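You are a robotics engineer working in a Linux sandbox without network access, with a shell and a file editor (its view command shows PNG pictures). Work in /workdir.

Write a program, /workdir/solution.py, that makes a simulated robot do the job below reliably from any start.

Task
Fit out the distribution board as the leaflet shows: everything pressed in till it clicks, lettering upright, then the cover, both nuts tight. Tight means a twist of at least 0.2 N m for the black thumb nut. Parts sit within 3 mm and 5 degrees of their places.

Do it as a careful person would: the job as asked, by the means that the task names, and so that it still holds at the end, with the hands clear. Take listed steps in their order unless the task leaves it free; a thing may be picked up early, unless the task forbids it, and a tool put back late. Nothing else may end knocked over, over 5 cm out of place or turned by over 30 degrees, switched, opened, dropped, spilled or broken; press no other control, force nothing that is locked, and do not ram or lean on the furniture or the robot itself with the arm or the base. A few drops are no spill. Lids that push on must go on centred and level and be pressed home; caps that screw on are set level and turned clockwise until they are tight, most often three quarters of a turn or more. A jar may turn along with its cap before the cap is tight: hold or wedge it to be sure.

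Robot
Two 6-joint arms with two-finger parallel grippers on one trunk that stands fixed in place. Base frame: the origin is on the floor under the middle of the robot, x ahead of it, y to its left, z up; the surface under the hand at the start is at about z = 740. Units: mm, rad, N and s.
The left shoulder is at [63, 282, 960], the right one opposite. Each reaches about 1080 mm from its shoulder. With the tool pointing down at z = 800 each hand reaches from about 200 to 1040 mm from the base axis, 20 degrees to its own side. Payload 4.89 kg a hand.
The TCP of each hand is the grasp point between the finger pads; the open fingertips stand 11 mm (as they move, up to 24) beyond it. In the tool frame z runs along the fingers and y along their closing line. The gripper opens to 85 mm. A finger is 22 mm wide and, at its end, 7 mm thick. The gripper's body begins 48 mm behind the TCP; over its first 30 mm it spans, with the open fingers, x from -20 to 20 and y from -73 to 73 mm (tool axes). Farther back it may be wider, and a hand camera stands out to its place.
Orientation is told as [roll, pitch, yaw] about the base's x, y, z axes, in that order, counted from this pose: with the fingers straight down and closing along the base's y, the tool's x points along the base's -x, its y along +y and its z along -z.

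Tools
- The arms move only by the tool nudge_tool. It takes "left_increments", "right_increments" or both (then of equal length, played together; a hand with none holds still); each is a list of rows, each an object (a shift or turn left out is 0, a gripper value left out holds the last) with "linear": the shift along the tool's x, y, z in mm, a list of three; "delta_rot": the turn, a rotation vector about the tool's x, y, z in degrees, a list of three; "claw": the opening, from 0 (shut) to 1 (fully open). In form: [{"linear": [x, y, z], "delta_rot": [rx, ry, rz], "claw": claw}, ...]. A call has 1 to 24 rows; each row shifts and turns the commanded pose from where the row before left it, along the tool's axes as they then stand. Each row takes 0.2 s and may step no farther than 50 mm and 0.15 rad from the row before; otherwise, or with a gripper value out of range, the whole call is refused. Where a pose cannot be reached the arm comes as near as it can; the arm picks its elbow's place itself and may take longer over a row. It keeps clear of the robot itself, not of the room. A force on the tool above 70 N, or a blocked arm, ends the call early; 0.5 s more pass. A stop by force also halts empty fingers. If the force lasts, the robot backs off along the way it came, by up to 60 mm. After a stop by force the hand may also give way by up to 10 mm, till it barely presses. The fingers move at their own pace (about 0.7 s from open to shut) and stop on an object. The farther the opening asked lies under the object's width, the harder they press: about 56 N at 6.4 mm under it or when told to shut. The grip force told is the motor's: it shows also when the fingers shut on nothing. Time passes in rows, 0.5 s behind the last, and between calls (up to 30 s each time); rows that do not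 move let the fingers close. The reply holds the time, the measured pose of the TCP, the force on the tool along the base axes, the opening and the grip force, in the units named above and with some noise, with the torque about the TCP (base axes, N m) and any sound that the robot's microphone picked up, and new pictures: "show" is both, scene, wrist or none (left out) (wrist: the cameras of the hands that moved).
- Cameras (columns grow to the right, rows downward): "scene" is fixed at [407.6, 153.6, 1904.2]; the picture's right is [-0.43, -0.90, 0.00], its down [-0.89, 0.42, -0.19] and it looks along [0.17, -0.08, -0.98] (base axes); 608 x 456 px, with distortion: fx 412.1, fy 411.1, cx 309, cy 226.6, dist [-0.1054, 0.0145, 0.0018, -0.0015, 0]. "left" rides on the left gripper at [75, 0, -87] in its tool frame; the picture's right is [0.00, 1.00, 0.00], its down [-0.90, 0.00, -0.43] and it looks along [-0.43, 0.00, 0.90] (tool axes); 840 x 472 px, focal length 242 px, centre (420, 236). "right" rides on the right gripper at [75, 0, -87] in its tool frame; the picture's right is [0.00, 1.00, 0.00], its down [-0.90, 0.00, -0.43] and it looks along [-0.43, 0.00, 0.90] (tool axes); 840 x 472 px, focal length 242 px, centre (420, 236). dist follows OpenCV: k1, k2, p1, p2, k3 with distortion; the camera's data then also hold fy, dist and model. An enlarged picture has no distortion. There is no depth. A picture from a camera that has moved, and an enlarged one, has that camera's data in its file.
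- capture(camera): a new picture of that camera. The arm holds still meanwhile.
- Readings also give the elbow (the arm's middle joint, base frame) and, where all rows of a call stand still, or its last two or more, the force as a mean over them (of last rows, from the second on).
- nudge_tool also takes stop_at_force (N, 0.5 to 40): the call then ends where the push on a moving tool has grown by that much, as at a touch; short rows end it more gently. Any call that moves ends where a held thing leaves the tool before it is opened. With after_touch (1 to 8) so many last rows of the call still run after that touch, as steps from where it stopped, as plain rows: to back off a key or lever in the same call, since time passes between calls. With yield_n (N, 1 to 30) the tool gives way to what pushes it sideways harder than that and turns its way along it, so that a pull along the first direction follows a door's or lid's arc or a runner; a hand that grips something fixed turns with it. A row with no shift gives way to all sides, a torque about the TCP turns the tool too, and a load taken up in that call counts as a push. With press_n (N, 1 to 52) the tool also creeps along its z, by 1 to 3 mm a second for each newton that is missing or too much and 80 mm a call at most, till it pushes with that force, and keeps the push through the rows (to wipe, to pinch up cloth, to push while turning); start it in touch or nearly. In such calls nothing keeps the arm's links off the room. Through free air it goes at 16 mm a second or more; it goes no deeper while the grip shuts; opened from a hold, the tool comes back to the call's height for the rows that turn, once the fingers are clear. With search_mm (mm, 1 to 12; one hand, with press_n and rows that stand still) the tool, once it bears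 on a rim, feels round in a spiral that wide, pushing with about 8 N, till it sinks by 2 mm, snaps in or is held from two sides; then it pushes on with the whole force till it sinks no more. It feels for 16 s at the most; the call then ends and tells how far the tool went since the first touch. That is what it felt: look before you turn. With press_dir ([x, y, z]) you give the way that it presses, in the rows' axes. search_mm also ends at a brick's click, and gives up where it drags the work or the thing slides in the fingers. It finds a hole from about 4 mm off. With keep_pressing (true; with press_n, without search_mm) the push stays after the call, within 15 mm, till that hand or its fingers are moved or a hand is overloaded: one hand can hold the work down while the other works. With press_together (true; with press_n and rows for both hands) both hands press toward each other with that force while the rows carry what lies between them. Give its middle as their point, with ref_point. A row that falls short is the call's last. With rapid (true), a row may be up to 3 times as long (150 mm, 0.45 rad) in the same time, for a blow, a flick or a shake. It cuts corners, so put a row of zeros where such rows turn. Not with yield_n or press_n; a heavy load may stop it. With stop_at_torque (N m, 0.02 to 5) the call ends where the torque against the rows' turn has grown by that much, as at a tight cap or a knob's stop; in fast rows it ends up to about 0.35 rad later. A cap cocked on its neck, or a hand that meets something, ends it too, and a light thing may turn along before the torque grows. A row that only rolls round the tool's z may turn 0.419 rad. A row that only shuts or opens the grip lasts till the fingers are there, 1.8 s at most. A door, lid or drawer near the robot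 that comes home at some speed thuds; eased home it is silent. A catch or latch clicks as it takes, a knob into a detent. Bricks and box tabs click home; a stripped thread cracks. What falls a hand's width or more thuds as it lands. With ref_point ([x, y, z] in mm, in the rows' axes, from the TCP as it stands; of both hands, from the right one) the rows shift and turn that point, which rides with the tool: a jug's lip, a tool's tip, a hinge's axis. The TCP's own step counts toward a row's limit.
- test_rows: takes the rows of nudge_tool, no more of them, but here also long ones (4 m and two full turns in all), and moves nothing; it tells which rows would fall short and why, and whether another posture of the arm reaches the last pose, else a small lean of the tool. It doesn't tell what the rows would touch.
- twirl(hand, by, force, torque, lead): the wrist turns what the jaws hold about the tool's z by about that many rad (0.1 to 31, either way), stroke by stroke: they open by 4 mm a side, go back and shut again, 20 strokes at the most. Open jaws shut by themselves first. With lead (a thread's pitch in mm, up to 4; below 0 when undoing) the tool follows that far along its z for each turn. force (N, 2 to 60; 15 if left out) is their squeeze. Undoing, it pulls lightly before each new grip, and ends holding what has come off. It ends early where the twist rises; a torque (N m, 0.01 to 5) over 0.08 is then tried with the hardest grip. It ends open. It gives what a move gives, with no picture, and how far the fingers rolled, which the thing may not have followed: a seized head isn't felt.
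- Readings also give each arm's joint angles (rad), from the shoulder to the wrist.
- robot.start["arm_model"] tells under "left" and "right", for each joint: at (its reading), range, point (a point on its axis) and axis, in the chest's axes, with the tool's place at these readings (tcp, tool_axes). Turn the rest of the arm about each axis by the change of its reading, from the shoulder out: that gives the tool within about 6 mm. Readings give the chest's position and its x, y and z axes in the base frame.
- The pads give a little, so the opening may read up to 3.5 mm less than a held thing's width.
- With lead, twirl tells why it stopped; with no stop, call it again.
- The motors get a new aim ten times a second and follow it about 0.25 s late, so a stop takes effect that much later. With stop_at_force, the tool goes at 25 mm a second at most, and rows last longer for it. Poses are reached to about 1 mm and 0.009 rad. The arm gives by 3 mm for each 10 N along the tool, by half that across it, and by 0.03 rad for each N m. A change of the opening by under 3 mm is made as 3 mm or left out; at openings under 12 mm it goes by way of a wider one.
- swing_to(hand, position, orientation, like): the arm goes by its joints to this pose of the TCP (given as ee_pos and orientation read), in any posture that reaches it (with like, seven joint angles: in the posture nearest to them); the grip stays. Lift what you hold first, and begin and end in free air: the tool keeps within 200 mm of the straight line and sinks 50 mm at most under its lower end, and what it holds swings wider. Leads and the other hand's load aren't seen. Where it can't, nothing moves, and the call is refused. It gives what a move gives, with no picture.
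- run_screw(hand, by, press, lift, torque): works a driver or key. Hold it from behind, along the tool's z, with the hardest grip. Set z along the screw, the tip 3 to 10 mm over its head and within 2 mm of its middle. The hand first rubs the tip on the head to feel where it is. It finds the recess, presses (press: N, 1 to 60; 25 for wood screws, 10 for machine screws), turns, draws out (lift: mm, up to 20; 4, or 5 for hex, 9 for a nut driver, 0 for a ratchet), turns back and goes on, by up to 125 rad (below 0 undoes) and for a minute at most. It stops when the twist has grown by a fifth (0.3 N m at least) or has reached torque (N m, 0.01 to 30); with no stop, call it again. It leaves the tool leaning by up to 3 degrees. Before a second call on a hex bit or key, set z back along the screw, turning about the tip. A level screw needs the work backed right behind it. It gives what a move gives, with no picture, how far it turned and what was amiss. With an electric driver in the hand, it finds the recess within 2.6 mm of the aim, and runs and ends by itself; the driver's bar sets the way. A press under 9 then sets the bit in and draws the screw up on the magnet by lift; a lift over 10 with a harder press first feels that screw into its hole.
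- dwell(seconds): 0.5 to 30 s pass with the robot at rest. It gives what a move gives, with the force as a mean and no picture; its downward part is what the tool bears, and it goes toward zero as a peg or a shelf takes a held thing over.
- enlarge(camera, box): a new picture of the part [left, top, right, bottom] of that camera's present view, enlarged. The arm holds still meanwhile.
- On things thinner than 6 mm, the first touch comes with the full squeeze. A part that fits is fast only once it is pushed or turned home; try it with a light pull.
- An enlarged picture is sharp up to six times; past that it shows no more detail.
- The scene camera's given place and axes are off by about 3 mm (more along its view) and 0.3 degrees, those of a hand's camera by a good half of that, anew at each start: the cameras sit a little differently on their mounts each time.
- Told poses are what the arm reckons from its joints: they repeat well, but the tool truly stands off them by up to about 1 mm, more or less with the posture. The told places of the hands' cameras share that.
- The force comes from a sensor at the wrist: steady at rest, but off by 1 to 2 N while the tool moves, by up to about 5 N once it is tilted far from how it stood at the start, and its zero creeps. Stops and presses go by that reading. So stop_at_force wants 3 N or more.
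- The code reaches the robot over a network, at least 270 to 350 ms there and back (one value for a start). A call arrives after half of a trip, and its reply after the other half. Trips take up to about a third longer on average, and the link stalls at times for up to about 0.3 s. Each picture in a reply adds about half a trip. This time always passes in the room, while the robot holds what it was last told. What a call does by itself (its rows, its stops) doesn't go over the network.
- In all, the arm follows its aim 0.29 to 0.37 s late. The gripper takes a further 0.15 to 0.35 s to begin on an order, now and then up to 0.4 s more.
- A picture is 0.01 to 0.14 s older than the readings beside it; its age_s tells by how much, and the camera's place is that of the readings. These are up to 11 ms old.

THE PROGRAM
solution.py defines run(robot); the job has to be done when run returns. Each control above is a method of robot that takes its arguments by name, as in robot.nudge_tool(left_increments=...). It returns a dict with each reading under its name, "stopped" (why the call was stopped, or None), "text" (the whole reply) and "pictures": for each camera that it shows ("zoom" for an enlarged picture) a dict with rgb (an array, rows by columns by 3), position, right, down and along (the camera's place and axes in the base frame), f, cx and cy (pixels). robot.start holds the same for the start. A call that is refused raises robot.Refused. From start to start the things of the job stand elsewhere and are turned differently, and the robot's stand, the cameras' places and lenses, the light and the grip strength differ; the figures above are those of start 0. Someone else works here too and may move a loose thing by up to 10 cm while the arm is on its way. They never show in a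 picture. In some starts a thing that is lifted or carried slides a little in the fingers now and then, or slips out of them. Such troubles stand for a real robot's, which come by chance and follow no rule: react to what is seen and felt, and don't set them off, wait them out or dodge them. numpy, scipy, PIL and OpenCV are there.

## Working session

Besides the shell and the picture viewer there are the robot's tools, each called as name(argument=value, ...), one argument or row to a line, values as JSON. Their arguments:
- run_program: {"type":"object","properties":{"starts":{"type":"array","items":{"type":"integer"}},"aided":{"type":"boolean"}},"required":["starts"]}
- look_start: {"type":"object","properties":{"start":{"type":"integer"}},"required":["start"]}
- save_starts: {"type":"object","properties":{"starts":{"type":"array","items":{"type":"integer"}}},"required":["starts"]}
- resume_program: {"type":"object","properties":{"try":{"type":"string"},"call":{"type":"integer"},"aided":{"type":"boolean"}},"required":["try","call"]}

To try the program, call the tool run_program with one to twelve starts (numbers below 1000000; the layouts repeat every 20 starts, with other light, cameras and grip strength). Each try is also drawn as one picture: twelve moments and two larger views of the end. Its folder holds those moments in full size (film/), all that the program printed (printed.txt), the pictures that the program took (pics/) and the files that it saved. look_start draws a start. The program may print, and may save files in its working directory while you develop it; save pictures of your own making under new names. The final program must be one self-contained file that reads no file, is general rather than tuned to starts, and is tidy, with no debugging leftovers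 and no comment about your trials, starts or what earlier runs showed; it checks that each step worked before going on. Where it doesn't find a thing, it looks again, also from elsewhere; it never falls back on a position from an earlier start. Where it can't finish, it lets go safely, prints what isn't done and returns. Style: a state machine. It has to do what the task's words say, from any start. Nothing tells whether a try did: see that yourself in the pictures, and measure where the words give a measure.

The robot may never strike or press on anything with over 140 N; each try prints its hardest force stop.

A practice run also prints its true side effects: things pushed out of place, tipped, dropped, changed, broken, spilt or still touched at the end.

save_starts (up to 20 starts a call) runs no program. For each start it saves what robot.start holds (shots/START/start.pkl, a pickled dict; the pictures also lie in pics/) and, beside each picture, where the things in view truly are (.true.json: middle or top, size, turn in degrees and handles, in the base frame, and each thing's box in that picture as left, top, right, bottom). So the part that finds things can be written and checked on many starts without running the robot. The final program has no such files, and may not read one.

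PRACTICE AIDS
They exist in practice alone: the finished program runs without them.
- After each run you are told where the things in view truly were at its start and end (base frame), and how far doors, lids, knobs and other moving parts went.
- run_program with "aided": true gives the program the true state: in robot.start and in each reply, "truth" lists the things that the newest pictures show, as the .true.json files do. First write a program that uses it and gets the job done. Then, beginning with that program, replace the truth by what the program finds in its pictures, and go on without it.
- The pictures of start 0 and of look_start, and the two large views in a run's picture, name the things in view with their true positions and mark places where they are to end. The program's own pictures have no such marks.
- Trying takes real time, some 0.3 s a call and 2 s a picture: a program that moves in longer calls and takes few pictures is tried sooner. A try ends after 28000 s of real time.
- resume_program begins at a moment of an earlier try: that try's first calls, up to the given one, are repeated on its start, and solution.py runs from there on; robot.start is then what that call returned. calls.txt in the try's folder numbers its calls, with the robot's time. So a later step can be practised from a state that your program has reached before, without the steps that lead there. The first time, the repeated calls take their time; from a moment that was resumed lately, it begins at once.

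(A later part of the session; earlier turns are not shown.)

```bash
cd /workdir; cat src/60_job.py
```

```text
# ------------------------------------------------------------------- the job

BIG_THINGS = [BOARD, LEAFLET, COVER]
PARTS = [CARTON, NEUTRAL_BAR, EARTH_BAR, MAIN_SWITCH, SURGE_BASE, CARTRIDGE, TRIP, *BREAKERS.values()]
DARK_PARTS = [BUSBAR, NUT, NUT]
SURVEY_HEIGHT = TABLE + 310
SURVEY_STATIONS = (((520, 130), (825, 170), (825, 430), (520, 400)), ((430, 60), (700, 60), (760, 310), (600, 500)))
WIDE = (140, 0, 700, 315)
CLOSING_IN = (3, 1.5, 0.8, 0.6)
TRIES, TROUBLES = 14, 25
NUT_TWIST, NUT_PITCH = 0.4, 1.0


def around(point, radius):
    return point + radius * np.array(corners(1, 1, [0]))


def levelled(kind, T):
    """T set square on the table, if it is about so."""
    rest = kind.rest_near(T)
    centre = carry(T, kind.shape.centre)
    height = TABLE + carry(rest, kind.shape.centre)[2]
    if angle(rest[2, :3], T[2, :3]) > 6 or abs(centre[2] - height) > 4:
        return T
    R = aligning(T[:3, :3] @ rest[2, :3], Z) @ T[:3, :3]
    return pose((*centre[:2], height) - R @ kind.shape.centre, R)


class Job:
    """The state machine: each state is a method that does one thing, checks it and returns the next state."""

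    def __init__(self, robot):
        self.robot = robot
        readings = dict(robot.start)
        self.hands = [Hand(side, robot, readings) for side in ("left", "right")]
        self.room = Room()
        self.steps = None
        self.surveys = self.tries = self.misses = self.troubles = 0
        self.thing = self.move = self.seat = self.reason = None
        self.tight = self.let_go_in_seat = False

    def run(self, state):
        while state and self.troubles < TROUBLES + 3:
            try:
                state = state()
            except (Dropped, Blocked, NoWay, self.robot.Refused) as trouble:
                self.troubles += 1
                state = self.after_drop if isinstance(trouble, Dropped) else self.back_off
                if self.troubles >= TROUBLES or self.reason:
                    state = self.fail("the arms kept being stopped")
        if self.steps == []:
            print("The board is fitted out.")
        else:
            left = ", ".join(step.kind.name for step in self.steps) if self.steps else "everything"
            print(f"Not done, because {self.reason}. Still to fit: {left}.")

    def fail(self, reason):
        self.reason = self.reason or reason
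        return self.finish

    # -- moving about

    def other(self, hand):
        return self.hands[hand is self.hands[0]]

    def obstacles(self, hand):
        other = self.other(hand)
        held = [self.thing] if hand.load else []
        return self.room.obstacles(*held) + other.blocks.at(other.pose) + other.links(other.pose[None])

    def travel(self, hand, goal, park_other=True):
        if park_other:
            self.park(self.other(hand))
        ways = route(hand, goal, self.obstacles(hand))
        if ways is None:
            raise NoWay
        for way in ways:
            hand.go(way)

    def park(self, hand):
        goal = pose((450, hand.sign * 500, TABLE + 340), DOWN)
        if apart(hand.pose, goal)[0] > 30:
            self.travel(hand, goal, park_other=False)

    # -- looking

    def refind(self, thing, view):
        """Fits a loose thing anew in a close view. Tells whether it is still about where it was."""
        kind, known, prior = thing.kind, self.room.known(thing), slack((4, 4, 0.8), (0.5, 0.5, 5))
        found = refit(kind, levelled(kind, thing.T), [view], prior, (5, 2.5, 1.2, 0.8), known)
        if found.quality > 0.55 and found.count > 15:
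            thing.T = found.T
            return True
        return False

    def review(self, view, *without, least=0.3):
        """Notes which of the other loose things in this view are gone from their places."""
        for thing in self.room.loose:
            shape = thing.kind.shape
            if thing in without or thing.lost or view.scale(thing.centre) < 0.9:
                continue
            if view.holds(view.project(carry(thing.T, shape.edges[0]))).mean() > 0.6:
                found = fit(shape, thing.T, [view], slack(2.5, 1.5), (4, 2), self.room.known(thing))
                thing.lost = found.count > 40 and found.quality < least

    def search_for(self, views, area, anyhow, least):
        """Looks for lost things in these views."""
        evidence = [Evidence(view, self.room.known()) for view in views]
        for group in (BIG_THINGS, PARTS, DARK_PARTS):
            wanted = [thing for thing in self.room.loose if thing.lost and thing.kind in group]
            kinds, last = [t.kind for t in wanted], [(t.kind, t.T) for t in wanted if t.T is not None]
            for kind, T in search(kinds, evidence, self.room.known(), area, anyhow, least, last):
                thing = next(thing for thing in wanted if thing.lost and thing.kind is kind)
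                thing.T, thing.lost, thing.sure = levelled(kind, T), False, False

    def find_board(self, views):
        """Finds the mat and the big things on it. Tells whether the board is among them."""
        room, evidence = self.room, [Evidence(view) for view in views]
        room.mat = mat_outline(evidence)
        found = dict(search(BIG_THINGS, evidence, [], room.mat))
        room.board = found.get(BOARD)
        room.loose = [Thing(kind, found.get(kind), kind not in found) for kind in BIG_THINGS + PARTS + DARK_PARTS
                      if kind is not BOARD]
        return BOARD in found

    # -- states: finding out what there is

    def survey(self):
        """Looks the whole mat over from above, and finds what is not yet known."""
        room, views, first = self.room, [], self.room.board is None
        for hand in self.hands:
            hand.grip(OPEN)
            calibrated = not first
            for x, y in SURVEY_STATIONS[self.surveys % 2]:
                self.travel(hand, pose((x, hand.sign * y, SURVEY_HEIGHT), DOWN))
                calibrated = calibrated or hand.calibrate()
                views.append(hand.picture(WIDE))
        self.travel(hand, pose((480, -40, SURVEY_HEIGHT), turn(Y, -42) @ DOWN))
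        views.append(hand.picture((210, 40, 630, 276)))
        self.surveys += 1
        if first and not self.find_board(views):
            return self.survey if self.surveys < 3 else self.fail("the board was not found")
        for view in views * (not first):
            self.review(view, least=0.5)
        self.search_for(views, room.mat, not first, 0.45 if first else 0.55)
        if any(thing.lost for thing in room.loose if thing.kind is not CARTON) and self.surveys < 2:
            return self.survey
        return self.choose if self.steps else self.read_leaflet

    def read_leaflet(self):
        leaflet = next(thing for thing in self.room.loose if thing.kind is LEAFLET)
        if leaflet.lost:
            return self.fail("the leaflet was not found")
        sheet = leaflet.T @ SHEET
        panel = carry(sheet, PLAN_STRIPS.mean(0))
        elsewhere = viewpoints(self.hands, panel, sheet[:3, 2], self.room.obstacles(), self.room.known(leaflet),
                               (150, 220))
        for hand, tool in itertools.chain([(self.hands[1], None)], itertools.islice(elsewhere, 3)):
            if tool is not None:
                self.travel(hand, tool)
            view = hand.look(carry(leaflet.T, LEAFLET.shape.points))
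            sheet = fit(LEAFLET.shape, leaflet.T, [view], slack(3, 1), (4, 2, 1), self.room.known(leaflet)).T @ SHEET
            if order := read_breaker_order(hand.look(carry(sheet, PLAN_PANEL)), sheet):
                self.steps = leaflet_steps(order)
                return self.choose
        return self.fail("the leaflet could not be read")

    def choose(self):
        """Takes up the leaflet's next step."""
        self.let_go_in_seat = False
        if not self.steps:
            return self.finish
        step = self.steps[0]
        seat = (self.room.board @ step.seat)[:3, 3]
        self.thing = min((thing for thing in self.room.loose if thing.kind is step.kind),
                         key=lambda thing: np.inf if thing.lost else np.linalg.norm(thing.centre - seat))
        self.tries += 1
        if self.tries > TRIES:
            return self.fail(f"the {step.kind.name} could not be fitted")
        if any(thing.lost and thing.T is not None for thing in self.room.loose):
            return self.seek
        if self.thing.lost:
            return self.survey if self.surveys < 6 else self.fail(f"the {step.kind.name} was not found")
        return self.identify if step.kind.mark and not self.thing.sure else self.plan

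    def seek(self):
        """Looks from several sides round the place where a lost thing was last."""
        thing = next(thing for thing in self.room.loose if thing.lost and thing.T is not None)
        point, views = np.append(thing.centre[:2], TABLE + 20), []
        area = np.clip(point[:2] + [[-180], [180]], *WORK_AREA)
        for hand, tool in itertools.islice(viewpoints(self.hands, point, Z, self.room.obstacles(), [], (220, 290)), 4):
            self.travel(hand, tool)
            hand.grip(OPEN)
            views.append(hand.look(around(point, 170)))
            self.review(views[-1])
            if len(views) > 1:
                self.search_for(views, area, True, 0.96 - 0.12 * len(views))
            if not thing.lost:
                return self.choose
        thing.T = None
        return self.choose

    def identify(self):
        """Finds which way round a nearly symmetric part lies, by looking for its mark."""
        thing, room = self.thing, self.room
        point, normal, _ = thing.kind.mark
        doubtful = list(range(len(thing.kind.twins) + 1))
        untried = list(doubtful)
        while untried and len(doubtful) > 1:
            V = thing.kind.variants(thing.T)[untried.pop(0)]
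            sights = viewpoints(self.hands, carry(V, point), V[:3, :3] @ normal, room.obstacles(), room.known(thing),
                                (110, 150, 210))
            hand, tool = next(sights, (None, None))
            if hand is None:
                continue
            self.travel(hand, tool)
            view = hand.look(around(thing.centre, 90))
            if not self.refind(thing, view):
                thing.lost = True
                return self.choose
            variants = thing.kind.variants(thing.T)
            signs = {i: mark_shows(view, thing.kind, variants[i], room.known(thing)) for i in doubtful}
            doubtful = [i for i in doubtful if signs[i]] or [i for i in doubtful if signs[i] is None] or doubtful
            untried = [i for i in untried if i in doubtful]
        thing.T, thing.sure = thing.kind.variants(thing.T)[doubtful[0]], len(doubtful) == 1
        return self.plan

    # -- states: fetching a part

    def plan(self):
        """Chooses the next move: of the part itself, or of another that hems it in."""
        thing, seat = self.thing, self.steps[0].seat
        planner = Planner(self.room, self.hands, thing, seat)
        self.move = planner.next_move(thing.T)
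        if not self.move and (aside := planner.move_aside(thing.T, (0, 12, -12))):
            stuck = thing.T[2, 2] < 0.5 and not planner.next_move(aside.target)
            self.move = stuck and planner.tip_over(thing.T) or aside
        elif self.move and self.move.fitting and thing.kind.mark and not thing.sure and self.tries < TRIES / 2:
            self.move = planner.move_aside(thing.T) or self.move
        for other in self.room.loose:
            if (not self.move and other is not thing and other.kind.grips and not other.lost
                    and np.linalg.norm(other.centre - thing.centre) < other.kind.shape.radius + 130
                    and Planner(self.room, self.hands, thing, seat, other).move_aside(thing.T)):
                self.move = Planner(self.room, self.hands, other, seat).move_aside(other.T)
                self.thing = other if self.move else thing
        self.move = self.move or planner.move_aside(thing.T, (24, -24)) or planner.shove(thing.T)
        if not self.move:
            thing.lost, self.tries = True, self.tries + 3
            return self.choose if self.tries < TRIES else self.fail(f"the fingers cannot get at the {thing.kind.name}")
        self.seat = inverse(self.room.board) @ self.move.target
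        return self.approach

    def grasp_pose(self):
        return twisted(self.thing.kind, self.thing.T, self.move.twist) @ self.move.G

    def approach(self):
        """Stands off the part and looks whether it still lies as planned."""
        thing, move, hand = self.thing, self.move, self.move.hand
        self.travel(hand, self.grasp_pose() @ WAY_IN[-1])
        hand.grip(OPEN)
        view = hand.look(around(thing.centre, thing.kind.shape.radius + 60))
        planned = thing.T
        thing.lost = not self.refind(thing, view)
        self.review(view, thing)
        if thing.kind.twins and not thing.kind.mark and not thing.lost:
            thing.T = best_variant(thing.kind, thing.T, [Evidence(view, self.room.known(thing))])
        if any(t.lost and t.T is not None for t in self.room.loose) or max(apart(planned, thing.T)) > 10:
            return self.choose
        if clearance(hand, self.grasp_pose()[None], move.opening, move.width, self.room.obstacles(thing))[0] < 0.3:
            return self.choose
        return self.grasp if move.width else self.shove

    def shove(self):
        """Slides a part that the fingers cannot take where it lies, and has it looked for again."""
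        thing, hand, tool = self.thing, self.move.hand, self.grasp_pose()
        shift = self.move.target[:3, 3] - thing.T[:3, 3]
        hand.grip(0)
        hand.creep(tool @ pose(-35 * Z))
        hand.settle(tool @ pose(-35 * Z), tip(0) * Z, 0.5)
        hand.creep(tool, 3)
        hand.feel(shifted(tool, shift * (1, 1, 0)), 4, 8)
        thing.T, thing.lost = shifted(thing.T, hand.pose[:3, 3] - tool[:3, 3]), True
        hand.go(shifted(hand.pose, 4 * (Z - unit(shift))), 4)
        hand.go(hand.pose @ pose(-70 * Z), 15)
        return self.choose

    def grasp(self):
        thing, move, hand = self.thing, self.move, self.move.hand
        tool = self.grasp_pose()
        hand.grip(move.opening)
        hand.creep(tool @ pose(-35 * Z))
        hand.settle(tool @ pose(-35 * Z), tip(move.width) * Z, 0.5)
        if hand.feel(tool, 3, 5) and apart(hand.pose, tool)[0] > 2.5:
            raise Blocked
        hand.grip(0)
        if not -4 < hand.opening - move.width < 2.5 + abs(move.twist) / 3:
            hand.grip(move.opening)
            raise Blocked
        G = inverse(twisted(thing.kind, thing.T, move.twist)) @ hand.pose
        G[:3, :3] = aligning(G[:3, 1], move.G[:3, 1]) @ G[:3, :3]
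        hand.load = Load(thing.kind.shape, G @ pose((move.G[:3, 3] - G[:3, 3]) @ G[:3, 1] * Y), hand.opening)
        hand.go(shifted(hand.pose, 15 * Z), 5)
        hand.go(shifted(hand.pose, 45 * Z), 20)
        return self.bring if move.fitting else self.set_down

    def see_load(self, points):
        """Finds in a new picture how the part lies in the fingers. Returns it, or None if the part isn't seen."""
        def merit(offer):
            return offer.support() - 0.003 * apart(hand.held_pose, offer.T)[1]

        hand, shape = self.move.hand, self.thing.kind.shape
        view = hand.look(np.vstack([carry(hand.held_pose, shape.points), points]))
        axes, known = hand.pose[:3, :3], self.room.known(self.thing)
        found = fit(shape, hand.held_pose, [view], slack(0.6, 0.2, axes), (2, 1, 0.6), known)
        if found.quality < 0.8:
            slides = [pose((x, 0, z + 15), turn(Y, a)) @ pose(-15 * Z)
                      for x in (-6, 0, 6) for z in (-5, 0, 6, 12, 18) for a in (-24, -12, 0, 12, 24)]
            prior = slack((3, 0.6, 3), (0.5, 3, 0.5), axes)
            rough = [fit(shape, hand.pose @ slide @ inverse(hand.load.G), [view], prior, (4, 2)) for slide in slides]
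            again = fit(shape, max(rough, key=merit).T, [view], prior, (1.5, 0.8, 0.6), known)
            found = again if merit(again) > merit(found) + 0.06 else found
        if found.quality < 0.45:
            return None
        hand.load.G = inverse(found.T) @ hand.pose
        view.hidden.append((shape, found.T))
        return view

    def set_down(self):
        """Stands the part on the mat and lets go."""
        thing, hand, target = self.thing, self.move.hand, self.move.target
        self.travel(hand, shifted(target, 40 * Z) @ hand.load.G)
        self.see_load(around(carry(target, thing.kind.shape.centre), 40))
        hand.go(shifted(target, 30 * Z) @ hand.load.G, 10)
        if not hand.feel(shifted(target, 4 * Z) @ hand.load.G, 3, 5):
            hand.feel(shifted(target, -14 * Z) @ hand.load.G, 0.8, 4)
        thing.T = levelled(thing.kind, hand.held_pose)
        thing.lost = angle(thing.kind.rest_near(target)[2, :3], target[2, :3]) > 5
        hand.let_go(min(hand.opening + 12, OPEN))
        hand.go(hand.pose @ pose(-25 * Z), 8)
        hand.go(hand.pose @ pose(-55 * Z), 25)
        return self.choose

    def put_aside(self):
        """Finds a free place for the part in the hand, to take it anew."""
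        hand, kind = self.move.hand, self.thing.kind
        planner = Planner(self.room, self.hands, self.thing, self.steps[0].seat)
        for rest in sorted(kind.rests, key=lambda rest: -rest[2, :3] @ hand.held_pose[2, :3])[:2]:
            for target, _ in planner.targets(hand, rest, hand.load.G, hand.load.width):
                self.move = replace(self.move, target=target, fitting=False)
                return self.set_down
        return self.fail("there is no free place on the mat")

    # -- states: fitting a part

    def over_seat(self, aside, up):
        return self.room.board @ shifted(self.seat, (aside, 0, up)) @ self.move.hand.load.G

    def way_down(self):
        """The height from which the part comes down freely, and how far aside and how low it may come so."""
        hand, obstacles = self.move.hand, self.room.obstacles(self.thing)
        heights = np.arange(120, 9, -3)

        def lowest(aside, room):
            gaps = hand.blocks.at([self.over_seat(aside, up) for up in heights]).gaps(obstacles, 20)
            free = np.minimum.accumulate(gaps.reshape(len(heights), -1).min(1)) > room
            return heights[max(free.sum() - 1, 0)]

        low = min(((aside, lowest(aside, 2.8)) for aside in (0, 4, -4)), key=lambda way: way[1] + 3 * abs(way[0]))
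        return lowest(low[0], 15), low

    def see_seat(self):
        """Finds the part in the fingers and the board in one picture."""
        view = self.see_load(carry(self.room.board, np.clip(around(self.seat[:3, 3], 70), -120, 120)))
        if view is None:
            return False
        found = fit(self.room.assembly, self.room.board, [view], slack((2, 2, 1.5), (0.25, 0.25, 0.6)), CLOSING_IN)
        if found.quality > 0.45:
            self.room.board = found.T
        return found.quality > 0.45

    def fingers_fit(self):
        hand = self.move.hand
        return clearance(hand, self.over_seat(0, 0)[None], release_opening(hand.load.width), hand.load.width,
                         self.room.obstacles(self.thing))[0] > -0.3

    def bring(self):
        """Carries the part over its seat."""
        high, (aside, _) = self.way_down()
        self.travel(self.move.hand, self.over_seat(aside, high))
        self.misses = 0
        return self.insert if self.see_seat() and self.fingers_fit() else self.put_aside

    def insert(self):
        """Lowers the part into its seat till it bears."""
        hand, step = self.move.hand, self.steps[0]
        _, (aside, low) = self.way_down()
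        hand.clicks = 0
        hand.go(self.over_seat(aside, max(low, self.height())), 10)
        if hand.feel(self.over_seat(aside, low), 5, 6) or not self.see_seat() or not self.fingers_fit():
            return self.lift_out
        if aside:
            hand.feel(self.over_seat(0, low), 2, 8)
        hand.settle(self.over_seat(0, low), inverse(hand.load.G)[:3, 3])
        if step.kind is NUT:
            return self.thread
        hand.feel(self.over_seat(0, min(low, step.bears + 1)), 2.5, 6)
        for force in (6, 14):
            if self.height() > step.bears - 1 and not hand.clicks:
                hand.feel(shifted(hand.pose, -(self.height() - step.bears + 4 + force / 2) * Z), 1, force)
        return self.lift_out if self.height() > step.bears + 0.5 else self.press

    def height(self):
        """How far the part in the hand stands above its seat."""
        return (inverse(self.room.board @ self.seat) @ self.move.hand.held_pose)[2, 3]

    def lift_out(self):
        """Draws a part that does not go in back out, for another go or to take it anew."""
        hand = self.move.hand
        hand.go(shifted(hand.pose, (self.way_down()[0] - self.height()) * Z), 6)
        self.misses += 1
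        return self.insert if self.misses < 3 and self.see_seat() and self.fingers_fit() else self.put_aside

    def press(self):
        """Pushes the part home till it clicks."""
        hand = self.move.hand
        hand.push((12,) if self.thing.kind is COVER else (20,) if self.thing.kind is BUSBAR else (24, 38, 52))
        self.thing.T, self.let_go_in_seat = hand.held_pose, True
        hand.let_go(release_opening(hand.load.width))
        return self.verify

    def push(self):
        """Pushes a part that lies loose in its seat home with the shut fingertips."""
        hand, seat = self.move.hand, self.room.board @ self.steps[0].seat
        tools = np.array([seat @ pose(self.steps[0].push_at, turn(Z, yaw) @ DOWN) @ pose(-tip(0) * Z)
                          for yaw in range(0, 360, 90)])
        obstacles = self.room.obstacles(self.thing) + self.thing.kind.shape.blocks.at(shifted(seat, -3 * Z))
        tool = tools[np.argmax(clearance(hand, tools, 0, 0, obstacles) - strain(hand, tools))]
        self.misses += 1
        hand.grip(0)
        self.travel(hand, tool @ pose(-50 * Z))
        hand.settle(tool @ pose(-50 * Z), tip(0) * Z, 0.5)
        hand.feel(tool, 3, 5)
        hand.push((24, 38, 52))
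        return self.verify

    def thread(self):
        """Feels the nut onto its stud, round about if it comes down on the stud's end."""
        hand, bears = self.move.hand, self.steps[0].bears
        hand.feel(self.over_seat(0, 4.5), 1, 4)
        if self.height() > bears:
            hand.send([{}] * 24, press_n=8, search_mm=3)
            hand.send([{}] * 5, press_n=1)
        return self.screw if self.height() < bears else self.lift_out

    def screw(self):
        """Runs the nut down its stud till the wrist feels the twist that is asked for."""
        hand, stopped = self.move.hand, None
        hand.load, self.tight, self.let_go_in_seat = None, False, True
        for _ in range(4):
            stopped = stopped or hand.twirl(25, NUT_TWIST, NUT_PITCH)
        self.tight = "torque" in (stopped or "")
        self.thing.T = hand.pose @ inverse(self.move.G)
        return self.verify

    def screw_on(self):
        """Takes hold again of a nut that is on its stud but not yet tight."""
        hand = self.move.hand
        self.misses += 1
        tool = pose(self.thing.T[:3, 3], (self.room.board @ self.seat)[:3, :3]) @ self.move.G
        hand.grip(self.move.opening)
        hand.go(tool @ pose(-30 * Z), 10)
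        hand.settle(tool @ pose(-30 * Z), tip(self.move.width) * Z, 0.5)
        hand.creep(tool, 3)
        return self.screw

    def verify(self):
        """Draws the hand back and looks whether the part sits in its place."""
        hand, thing, room, step = self.move.hand, self.thing, self.room, self.steps[0]
        hand.go(hand.pose @ pose(-25 * Z), 6)
        hand.go(hand.pose @ pose(-50 * Z), 25)
        hand.grip(OPEN)
        shape, seat = thing.kind.shape, room.board @ self.seat
        view = hand.look(np.vstack([carry(seat, shape.points), around(seat[:3, 3], 60)]))
        board = fit(room.assembly, room.board, [view], slack(1.5, 0.3), (2, 1, 0.6), [(shape, seat)]).T
        seat = board @ self.seat
        prior = slack((0.1, 0.1, 3), (1, 1, 8)) if thing.kind is NUT else slack(2, 2)
        found = max((refit(thing.kind, shifted(seat, up * Z), [view], prior, CLOSING_IN, [(room.assembly, board)])
                     for up in (0, 5)), key=Fit.support)
        *aside, up = (inverse(seat) @ found.T)[:3, 3]
        on_seat = found.quality > 0.5 and np.hypot(*aside) < 2.5 and angle(found.T[:3, 2], seat[:3, 2]) < 4
        if hand.clicks or on_seat and up < 2.5 and (thing.kind is COVER or thing.kind is NUT and self.tight):
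            room.note_fitted(thing, self.seat)
            self.steps.pop(0)
            self.tries = 0
            return self.choose
        thing.T = found.T if found.quality > 0.5 else thing.T
        if self.misses < 3 and step.push_at:
            return self.push
        return self.screw_on if self.misses < 3 and on_seat and thing.kind is NUT else self.choose

    # -- states: when something goes wrong

    def after_drop(self):
        """Sets down what the fingers have caught again, or has the part looked for."""
        hand = self.move.hand
        self.thing.T = hand.held_pose
        load, hand.load = hand.load, None
        hand.grip(0)
        if hand.opening > 3:
            hand.load = replace(load, width=hand.opening)
            return self.put_aside
        self.thing.lost = True
        hand.go(shifted(hand.pose, 60 * Z), 20)
        return self.choose

    def back_off(self):
        """Draws back from an unexpected touch, and has what lies there looked at anew."""
        for hand in self.hands:
            if not hand.load and 3 < hand.opening < OPEN - 8 and hand.reading("grasp_force") > 10:
                hand.grip(hand.opening + 7)
            if hand.pose[2, 3] < TABLE + 160:
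                hand.go(shifted(hand.pose, 70 * Z) if hand.load else hand.pose @ pose(-70 * Z), 10)
        if any(hand.load for hand in self.hands):
            return self.put_aside
        if self.let_go_in_seat:
            return self.verify
        if self.thing in self.room.loose and self.thing.T is not None:
            self.thing.lost = True
            if self.move:
                self.room.failed_grasps.append(self.grasp_pose())
        return self.choose if self.steps is not None else self.survey

    def finish(self):
        """Lowers a part that is still held till it stands, lets go, and takes the hands away."""
        for hand in self.hands:
            if hand.load:
                hand.feel(shifted(hand.pose, (TABLE - hand.pose[2, 3]) * Z), 5, 5)
                hand.let_go(min(hand.opening + 12, OPEN))
                hand.go(hand.pose @ pose(-60 * Z), 10)
        for hand in self.hands:
            self.park(hand)


def run(robot):
    job = Job(robot)
    job.run(job.survey)
```

```bash
cd /workdir; for s in 103 105 109 100; do echo == $s; grep -n -i "twirl\|STATE screw\|STATE verify\|thread" runs/016_start$s/log.txt | tail -20 | cut -c1-260; done; cat dev/hooks.py; sed -n 1,255p src/40_arm.py | grep -n "twirl" 
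```

```text
== 103
401:== thread [thumb nut] t=1228 call=609 real=1392
== 105
433:== thread [thumb nut] t=1279 call=653 real=1436
464:== thread [thumb nut] t=1377 call=687 real=1540
== 109
555:== thread [thumb nut] t=1606 call=824 real=1668
== 100
1149:== thread [thumb nut] t=1560 call=817 real=1669
1197:== thread [thumb nut] t=1782 call=848 real=1883


# ---- development hooks (not part of the final program)
import time as _time, traceback as _tb, pickle as _pk
np.set_printoptions(suppress=True, precision=2, linewidth=200)
_print=print
def print(*a,**k):
    with open('log.txt','a') as f: _print(*a,file=f)
    if a and str(a[0]).startswith(('Not done','The board')): _print(*a)
def show(T): return f"{T[:3,3].round(2)} rot {np.degrees(rotvec(T[:3,:3])).round(2)}"
_J=[None]; _n=[0]; _t0=_time.time(); _calls=[0]; _pics=[0]
def _dump(self,name):
    L=self.room.loose; m=self.move
    return dict(state=name,board=self.room.board,mat=self.room.mat,fitted=[(_kind_of(sh).name,s) for sh,s in self.room.fitted],
      loose=[(t.kind.name,t.T,t.lost,t.sure) for t in L],cal=[h.mount_error for h in self.hands],calls=_calls[0],
      thing=L.index(self.thing) if self.thing in L else None, seat=self.seat,
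      order=[s.kind.name for s in self.steps] if self.steps else None,
      move=m and dict(m.__dict__,hand=self.hands.index(m.hand)), loads=[h.load and (h.load.G,h.load.width) for h in self.hands],
      hands=[(h.base,h.whole.camera,h.whole.f,h.whole.middle,h.whole.size,h.clicks) for h in self.hands],readings={k:v for k,v in self.hands[0].readings.items() if k not in('pictures','arm_model','truth')},
      counters={k:v for k,v in self.__dict__.items() if isinstance(v,(int,float))})
_KINDS={k.name:k for k in BIG_THINGS+PARTS+DARK_PARTS}
def _kind_of(sh): return next(k for k in _KINDS.values() if k.shape is sh)
def _wrap_state(name):
    f=getattr(Job,name)
    def g(self,*a):
        _J[0]=self
        try: _pk.dump(_dump(self,name),open('states.pkl','ab'))
        except Exception as e: print('dump failed',e)
        print(f"== {name} [{self.thing.kind.name if self.thing else ''}] t={self.hands[0].readings['time']:.0f} call={_calls[0]} real={_time.time()-_t0:.0f}",flush=True)
        try: r=f(self,*a)
        except Exception as e:
            print('!! EXC',type(e).__name__,e,[f'{x.name}:{x.lineno}' for x in _tb.extract_tb(e.__traceback__) if x.name!='g'],flush=True); raise
        if name=='plan' and self.move:
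            m=self.move;a=self.grasp_pose();b=m.target@m.G
            print(f"   move {self.thing.kind.name} at {self.thing.centre.round()} {m.hand.side} w{m.width:.0f}/{m.opening:.0f} tilt {angle(a[:3,2],-Z):.0f}>{angle(b[:3,2],-Z):.0f} twist {m.twist} cost {m.cost:.1f} tip {carry(m.G,tip(m.width)*Z).round(1)} to {'seat' if m.fitting else m.target[:2,3].round()}")
        if name in('survey','seek'): print('   ',[(t.kind.name,None if t.T is None else t.centre.round().astype(int).tolist(),round(float(t.T[2,2]),1) if t.T is not None else '') for t in self.room.loose if name=='survey' or t is self.thing],'LOST',[t.kind.name for t in self.room.loose if t.lost])
        if name=='read_leaflet' and self.steps: print('   ',[s.kind.name for s in self.steps[6:10]])
        if name=='finish': print('   peak MB',__import__('resource').getrusage(0).ru_maxrss//1024)
        return r
    g.__name__=name
    setattr(Job,name,g)
for _s in 'survey read_leaflet choose seek identify plan approach shove grasp set_down put_aside bring insert lift_out press push thread screw screw_on verify after_drop back_off finish check'.split():
    if hasattr(Job,_s): _wrap_state(_s)
_note=Hand.note
def _note2(self,reply):
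    _calls[0]+=1
    extra=[l for l in reply['text'].split('\n') if l and not l.startswith(('left_','right_','chest','time','left joints','right joints'))]
    if 'zoom' in (reply.get('pictures') or {}): _pics[0]+=1
    elif extra or _tb.extract_stack()[-3].name=='push': print('   >',_calls[0],self.side,np.array(reply[self.side+'_ee_pos']),'F',np.array(reply[self.side+'_contact_force']),'M',np.array(reply[self.side+'_ft_torque']),'w',reply[self.side+'_opening'],[e.replace('the force on the tool changed by as much as was asked; the commanded pose now lies on the row\'s line, as far along as the tool got','touch')[:420] for e in extra])
    return _note(self,reply)
Hand.note=_note2
_pic=Hand.picture
def _pic2(self,frame):
    v=_pic(self,frame);v.call=_calls[0]
    _pk.dump(dict(call=_calls[0],side=self.side,camera=v.camera,pose=self.pose,opening=self.opening,G=self.load and self.load.G),open('views.pkl','ab'));return v
Hand.picture=_pic2
_fit=fit
def fit(shape,T,views,prior,windows=(3.0,1.5,0.8),others=()):
    r=_fit(shape,T,views,prior,windows,others)
    caller=_tb.extract_stack()[-2].name
    if caller=='see_load' and windows==(4,2): return r
    return _logfit(caller,r,shape,T,views,windows,others)
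_refit=refit
def refit(kind,T,views,prior,windows,others):
    return _logfit([f.name for f in _tb.extract_stack()[:-1] if f.name[0]!='<'][-1],_refit(kind,T,views,prior,windows,others),kind.shape,T,views,windows,others)
def _logfit(caller,r,shape,T,views,windows,others):
    if caller in('refind','see_load','see_seat','verify','read_leaflet') or (caller=='review' and r.quality<0.45 and r.count>40):
        T0=_J[0].move.hand.held_pose if caller=='see_load' else T
        print(f"   fit {caller} pic{_calls[0]} r{shape.radius:.0f} q {r.quality:.2f} n {r.count} moved {show(inverse(T0)@r.T)}")
        v=views[0];im=getattr(v,'_im',None)
        if im is None: im=v._im=v.rgb[:,:,::-1].copy()
        l=outline(v,shape,r.T,others)
        if len(l.points):
            for p,s in zip(l.place(r.T)[1],l.strong): cv2.circle(im,(int(p[0]*16),int(p[1]*16)),14,((0,0,255) if caller=='see_load' and len(windows)==3 and windows[0]==1.5 else (255,0,255)) if s else (0,255,255),-1,cv2.LINE_AA,4)
        cv2.imwrite(f'fit{_calls[0]:04d}.jpg',im,[1,85])
    return r
_height=Job.height;_lasth=[None]
def _h2(self):
    r=_height(self)
    if r<24 and r!=_lasth[0]: print('   height',show(inverse(self.room.board@self.seat)@self.move.hand.held_pose),'F',self.move.hand.reading('contact_force'))
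    _lasth[0]=r;return r
Job.height=_h2
_cal=Hand.calibrate
def _c2(self):
    r=_cal(self);print('   calibrate',r,show(self.mount_error));return r
Hand.calibrate=_c2
_grip=Hand.grip
def _g2(self,o):
    _grip(self,o)
    if o==0: print('   gripped',self.opening,self.reading('grasp_force'),self.reading('contact_force'))
Hand.grip=_g2
_ms=mark_shows
def mark_shows(*a):
    r=_ms(*a)
    if r is not None: print('   mark',r)
    return r
def restore(S,robot=None):
    job=Job.__new__(Job);job.robot=robot;readings=dict(S['readings'])
    if robot: readings.update({k:v for k,v in robot.start.items() if k!='pictures'})
    job.hands=[]
    for i,side in enumerate(('left','right')):
        h=Hand.__new__(Hand);h.side,h.sign=side,1-2*i;h.robot,h.readings=robot,readings
        h.base,cam,f,mid,size,h.clicks=S['hands'][i]
        h.whole=View(dict(rgb=np.zeros((size[1],size[0],3),np.uint8),f=f,cx=mid[0]+.5,cy=mid[1]+.5),cam);h.mount_error=S['cal'][i];h.load=None;job.hands.append(h)
    room=job.room=Room();room.board,room.mat=S['board'],S['mat']
    for n,seat in S['fitted']:
        t=Thing(_KINDS[n]);room.loose.append(t);room.note_fitted(t,seat)
    room.loose=[Thing(_KINDS[n],T,lost,sure) for n,T,lost,sure in S['loose']]
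    job.thing=None if S['thing'] is None else room.loose[S['thing']];job.seat=S['seat'];job.reason=None
    job.move=S['move'] and Move(**dict(S['move'],hand=job.hands[S['move']['hand']]))
    for h,l in zip(job.hands,S['loads']):
        if l: h.load=Load(job.thing.kind.shape,*l)
    names=[n for n,_ in S['fitted']]+S['order']
    job.steps=leaflet_steps([next(c for c,k in BREAKERS.items() if k.name==n) for n in names[6:10]])[len(S['fitted']):]
    job.tight=job.let_go_in_seat=False;job.__dict__.update(S['counters']);_calls[0]=S['calls'];_J[0]=job
    return job
223:    def twirl(self, by, torque, lead):
225:        return self.note(self.robot.twirl(hand=self.side, by=by, force=20, torque=torque, lead=lead))["stopped"]
```

```bash
cd /workdir; cat src/40_arm.py
```

```text
# ---------------------------------------------------------------------- arms

OPEN = 85.0
DOWN = np.diag([-1.0, 1.0, -1.0])


def tip(opening):
    """How far the fingertips stand beyond the TCP."""
    return 0.96 * np.sqrt(57.15 ** 2 - (opening / 2 - 4.9) ** 2) - 30.3


def gripper_boxes(opening, shut):
    """The ranges, in the tool's frame, that the gripper fills between two openings: fingers first, in pairs."""
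    inner, outer, end = shut / 2, opening / 2, tip(shut)
    finger = [(11, (inner, outer + 7), (end - 37.5, end)), (7.5, (inner + 7, outer + 14.5), (end - 45, end - 6)),
              (19.5, (inner, outer + 35), (-50, end - 36))]
    return ([(x, sorted(s * np.array(y)), z) for x, y, z in finger for s in (-1, 1)]
            + [(20, 75, (-98, -47)), (42, 42, (-300, -98)), ((-54, 65), 15, (-118, -80)), ((65, 100), 15, (-117, -88))])


@lru_cache(None)
def gripper_shape(opening):
    """What the gripper hides. Its pads are taken a little thick, since edges that touch them are no guide."""
    return Shape([box(*ranges, BLACK) for ranges in gripper_boxes(opening, opening - 1.6)])


@lru_cache(None)
def gripper_blocks(opening, shut):
    """The room that the gripper needs, with more to spare the farther a piece is from the fingertips."""
    blocks = sum((block(corners(*ranges)) for ranges in gripper_boxes(opening, shut)), Blocks())
    blocks.halves[4:] += np.array([1.5, 1.5, 4, 6, 5, 5])[:, None]
    return blocks


def open_pads_shape():
    """The fully open pads as the hand's camera sees them."""
    rim = [(s * (6.25 + 4.75 * np.cos(a)), 6.25 + 4.75 * np.sin(a))
           for s in (-1, 1) for a in np.linspace(0, np.pi / 2, 5)] + [(11, -26.5), (-11, -26.5)]
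    return Shape([Solid([(x, s * y, z) for x, z in rim for y in layer], colour)
                  for s in (-1, 1) for layer, colour in (((42.7, 44.23), BLACK), ((44.23, 49.31), GREY))])


def frames(x, y, positions):
    T = np.tile(np.eye(4), (len(positions), 1, 1))
    T[:, :3] = np.stack([x, y, np.cross(x, y), positions], axis=2)
    return T


class Arm:
    """One arm's reach and links, in the posture that it starts in. Poses come in stacks."""
    UPPER, FORE, SIDE, WRIST, TOOL = 425.0, 392.0, 134.0, 100.0, 242.0

    def __init__(self, side, start):
        self.side, self.sign = side, 1 if side == "left" else -1
        self.base = np.add(start["chest position"], start["arm_model"][side]["point"][0])

    def bearings(self, positions, approaches):
        """The wrist's middle, the arm's direction, the normal of its plane and the wrist's outward axis."""
        wrist = positions - self.TOOL * approaches
        x, y, _ = (wrist - self.base).T
        phi = np.arctan2(y, x) + self.sign * np.arcsin(self.SIDE / np.maximum(np.hypot(x, y), self.SIDE))
        radial = np.column_stack([np.cos(phi), np.sin(phi), 0 * phi])
        lateral = np.cross(Z, radial)
        return wrist, radial, lateral, unit(np.cross(approaches, lateral))

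    def rolls(self, T):
        """The last joint's angle: zero with the camera toward the robot."""
        outward = self.bearings(T[:, :3, 3], T[:, :3, 2])[3]
        return np.arctan2((T[:, :3, 0] * np.cross(T[:, :3, 2], outward)).sum(1), -(T[:, :3, 0] * outward).sum(1))

    def poses(self, positions, approaches, rolls):
        outward = self.bearings(positions, approaches)[3]
        x = np.sin(rolls)[:, None] * np.cross(approaches, outward) - np.cos(rolls)[:, None] * outward
        return frames(x, np.cross(approaches, x), positions)

    def stretch(self, T):
        """The distance from the shoulder to the forearm's end."""
        wrist, radial, _, outward = self.bearings(T[:, :3, 3], T[:, :3, 2])
        end = wrist - self.WRIST * outward - self.base
        return np.hypot((end * radial).sum(1), end[:, 2])

    def reaches(self, T):
        lateral, stretch = self.bearings(T[:, :3, 3], T[:, :3, 2])[2], self.stretch(T)
        return ((stretch < 805) & (stretch > 230) & (np.abs((T[:, :3, 2] * lateral).sum(1)) < 0.9)
                & (np.abs(self.rolls(T)) < np.radians(170)))

    def links(self, T):
        wrist, radial, lateral, outward = self.bearings(T[:, :3, 3], T[:, :3, 2])
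        knuckle = wrist - self.WRIST * outward
        end = knuckle + self.sign * self.SIDE * lateral
        far = np.minimum(self.stretch(T), self.UPPER + self.FORE)
        lean = (np.arctan2(((end - self.base) * radial).sum(1), end[:, 2] - self.base[2])
                - np.arccos(np.clip((self.UPPER ** 2 + far ** 2 - self.FORE ** 2) / (2 * self.UPPER * far), -1, 1)))
        elbow = self.base + self.UPPER * (np.sin(lean)[:, None] * radial + np.cos(lean)[:, None] * Z)
        links = [(frames(unit(end - elbow), lateral, (end + elbow) / 2), (self.FORE / 2 + 42, 45, 42)),
                 (frames(outward, lateral, (end + knuckle) / 2), (42, self.SIDE / 2 + 50, 42)),
                 (frames(outward, lateral, (wrist + knuckle) / 2), (self.WRIST / 2 + 55, 42, 42))]
        return Blocks(np.stack([poses for poses, _ in links], axis=1), np.tile([h for _, h in links], (len(T), 1)))

    def glide(self, A, B, pace):
        """Poses from A to B, at most pace mm apart, on which the last joint stays within its range."""
        rolls = self.rolls(np.array([A, B]))
        count = max(1, int(np.ceil(apart(A, B)[0] / pace)))
        while True:
            t = np.linspace(0, 1, count + 1)[:, None]
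            T = self.poses(A[:3, 3] + t * (B[:3, 3] - A[:3, 3]), unit(A[:3, 2] + t * (B[:3, 2] - A[:3, 2])),
                           rolls[0] + t[:, 0] * (rolls[1] - rolls[0]))
            turned = np.linalg.norm(rotvec(T[:-1, :3, :3].swapaxes(1, 2) @ T[1:, :3, :3]), axis=1).max()
            if turned <= 0.14:
                return T[1:]
            count = int(np.ceil(count * turned / 0.135))


class Blocked(Exception):
    """A hand met something where the way seemed free."""


class Dropped(Exception):
    """The part is no longer between the fingers."""


class NoWay(Exception):
    """No route leads to a pose."""


@dataclass
class Load:
    """What a hand holds: G is the tool's pose in the part's frame."""
    shape: Shape
    G: np.ndarray
    width: float


class Hand(Arm):
    """An arm with its gripper and camera, and the calls that work them."""

    def __init__(self, side, robot, readings):
        super().__init__(side, robot.start)
        self.robot, self.readings = robot, readings
        picture = robot.start["pictures"][side]
        self.whole = View(picture, inverse(self.pose) @ camera_of(picture))
        self.mount_error = np.eye(4)
        self.load = None
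        self.clicks = 0

    def reading(self, name):
        return np.array(self.readings[f"{self.side}_{name}"], float)

    @property
    def pose(self):
        return pose(self.reading("ee_pos"), Rotation.from_euler("xyz", self.reading("orientation")).as_matrix() @ DOWN)

    @property
    def opening(self):
        return float(np.clip(self.reading("opening"), 0, OPEN))

    @property
    def held_pose(self):
        return self.pose @ inverse(self.load.G)

    @property
    def blocks(self):
        """The room that the gripper and its load take, in the tool's frame."""
        blocks = gripper_blocks(round(self.opening), round(self.opening))
        return blocks + self.load.shape.blocks.at(inverse(self.load.G)) if self.load else blocks

    def note(self, reply):
        self.readings.update({key: value for key, value in reply.items() if key != "pictures"})
        self.clicks += any(line.startswith("heard") and ("snap" in line or "click" in line)
                           for line in reply["text"].splitlines())
        if self.load and self.opening < self.load.width - 7:
            raise Dropped
        return reply

    def send(self, rows, **options):
        return self.note(self.robot.nudge_tool(**{f"{self.side}_increments": rows}, **options))

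    def follow(self, poses, **options):
        """Runs through the poses. Tells whether the hand was stopped on the way."""
        for some in np.array_split(poses, -(-len(poses) // 24)):
            steps = [inverse(a) @ b for a, b in zip([self.pose, *some], some)]
            rows = [{"linear": s[:3, 3].tolist(), "delta_rot": np.degrees(rotvec(s[:3, :3])).tolist()} for s in steps]
            if self.send(rows, **options)["stopped"]:
                return True
        return False

    def go(self, goal, pace=40.0):
        """Goes straight to the goal through free air."""
        for _ in range(3):
            if self.follow(self.glide(self.pose, goal, pace)):
                raise Blocked
            if max(apart(self.pose, goal)) < 2.5:
                return
        raise Blocked

    def feel(self, goal, pace, force):
        """Goes straight toward the goal till it meets this force. Tells whether it did."""
        return self.follow(self.glide(self.pose, goal, pace), stop_at_force=force)

    def creep(self, goal, pace=5.0, force=6.0):
        """Goes to the goal close by other things, ready to stop at a touch."""
        if self.feel(goal, pace, force):
            raise Blocked

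    def settle(self, goal, point, within=0.25):
        """Works off what the joints lag, till a point of the tool's frame stands where the goal has it."""
        for _ in range(4):
            lag = carry(self.pose, point) - carry(goal, point)
            if np.linalg.norm(lag[:2]) < within and apart(self.pose, goal)[1] < 0.25:
                return
            self.follow(self.glide(self.pose, goal, 10))

    def push(self, forces):
        """Pushes straight down with one force after the other till something clicks, and eases off again."""
        down = (-Z @ self.pose[:3, :3]).tolist()
        for force in forces:
            if not self.clicks:
                self.send([{}] * 9, press_n=force, press_dir=down)
        self.send([{}] * 5, press_n=1, press_dir=down)

    def twirl(self, by, torque, lead):
        """Turns what lies between the jaws. Returns why it stopped early, or None."""
        return self.note(self.robot.twirl(hand=self.side, by=by, force=20, torque=torque, lead=lead))["stopped"]

    def grip(self, opening):
        if abs(opening - self.opening) > 1.5 or opening == 0:
            self.send([{"claw": float(np.clip(opening / OPEN, 0, 1))}])

    def let_go(self, opening):
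        self.load = None
        self.grip(opening)

    def picture(self, frame):
        picture = self.note(self.robot.enlarge(camera=self.side, box=[float(v) for v in frame]))["pictures"]["zoom"]
        return View(picture, camera_of(picture) @ self.mount_error, [(gripper_shape(round(self.opening)), self.pose)])

    def look(self, points):
        """A picture, enlarged as far as it still holds these points."""
        size = self.whole.size
        pixels = np.clip(self.whole.project(carry(inverse(self.pose), points)), 0, size)
        extent = size * np.clip(((np.ptp(pixels, axis=0) + 12) / size).max(), 1 / 5, 1)
        corner = np.clip((pixels.min(0) + pixels.max(0) - extent) / 2, 0, size - extent)
        return self.picture([*corner, *(corner + extent)])

    def calibrate(self):
        """Finds from the open fingers how the camera truly sits on the gripper. Tells whether they showed well."""
        view = self.picture([260, 200, 580, 380])
        view.hidden, pads, shifts = [], open_pads_shape(), (-6, -3, 0, 3, 6)
        found = max((fit(pads, self.pose @ pose(shift), [view], slack(2, 0.15), (2.5, 1.5, 0.8, 0.5))
                     for shift in itertools.product(shifts, shifts, (-4, 0, 4))), key=Fit.support)
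        if found.quality > 0.6:
            self.mount_error = self.mount_error @ inverse(view.camera) @ self.pose @ inverse(found.T) @ view.camera
        return found.quality > 0.7
```

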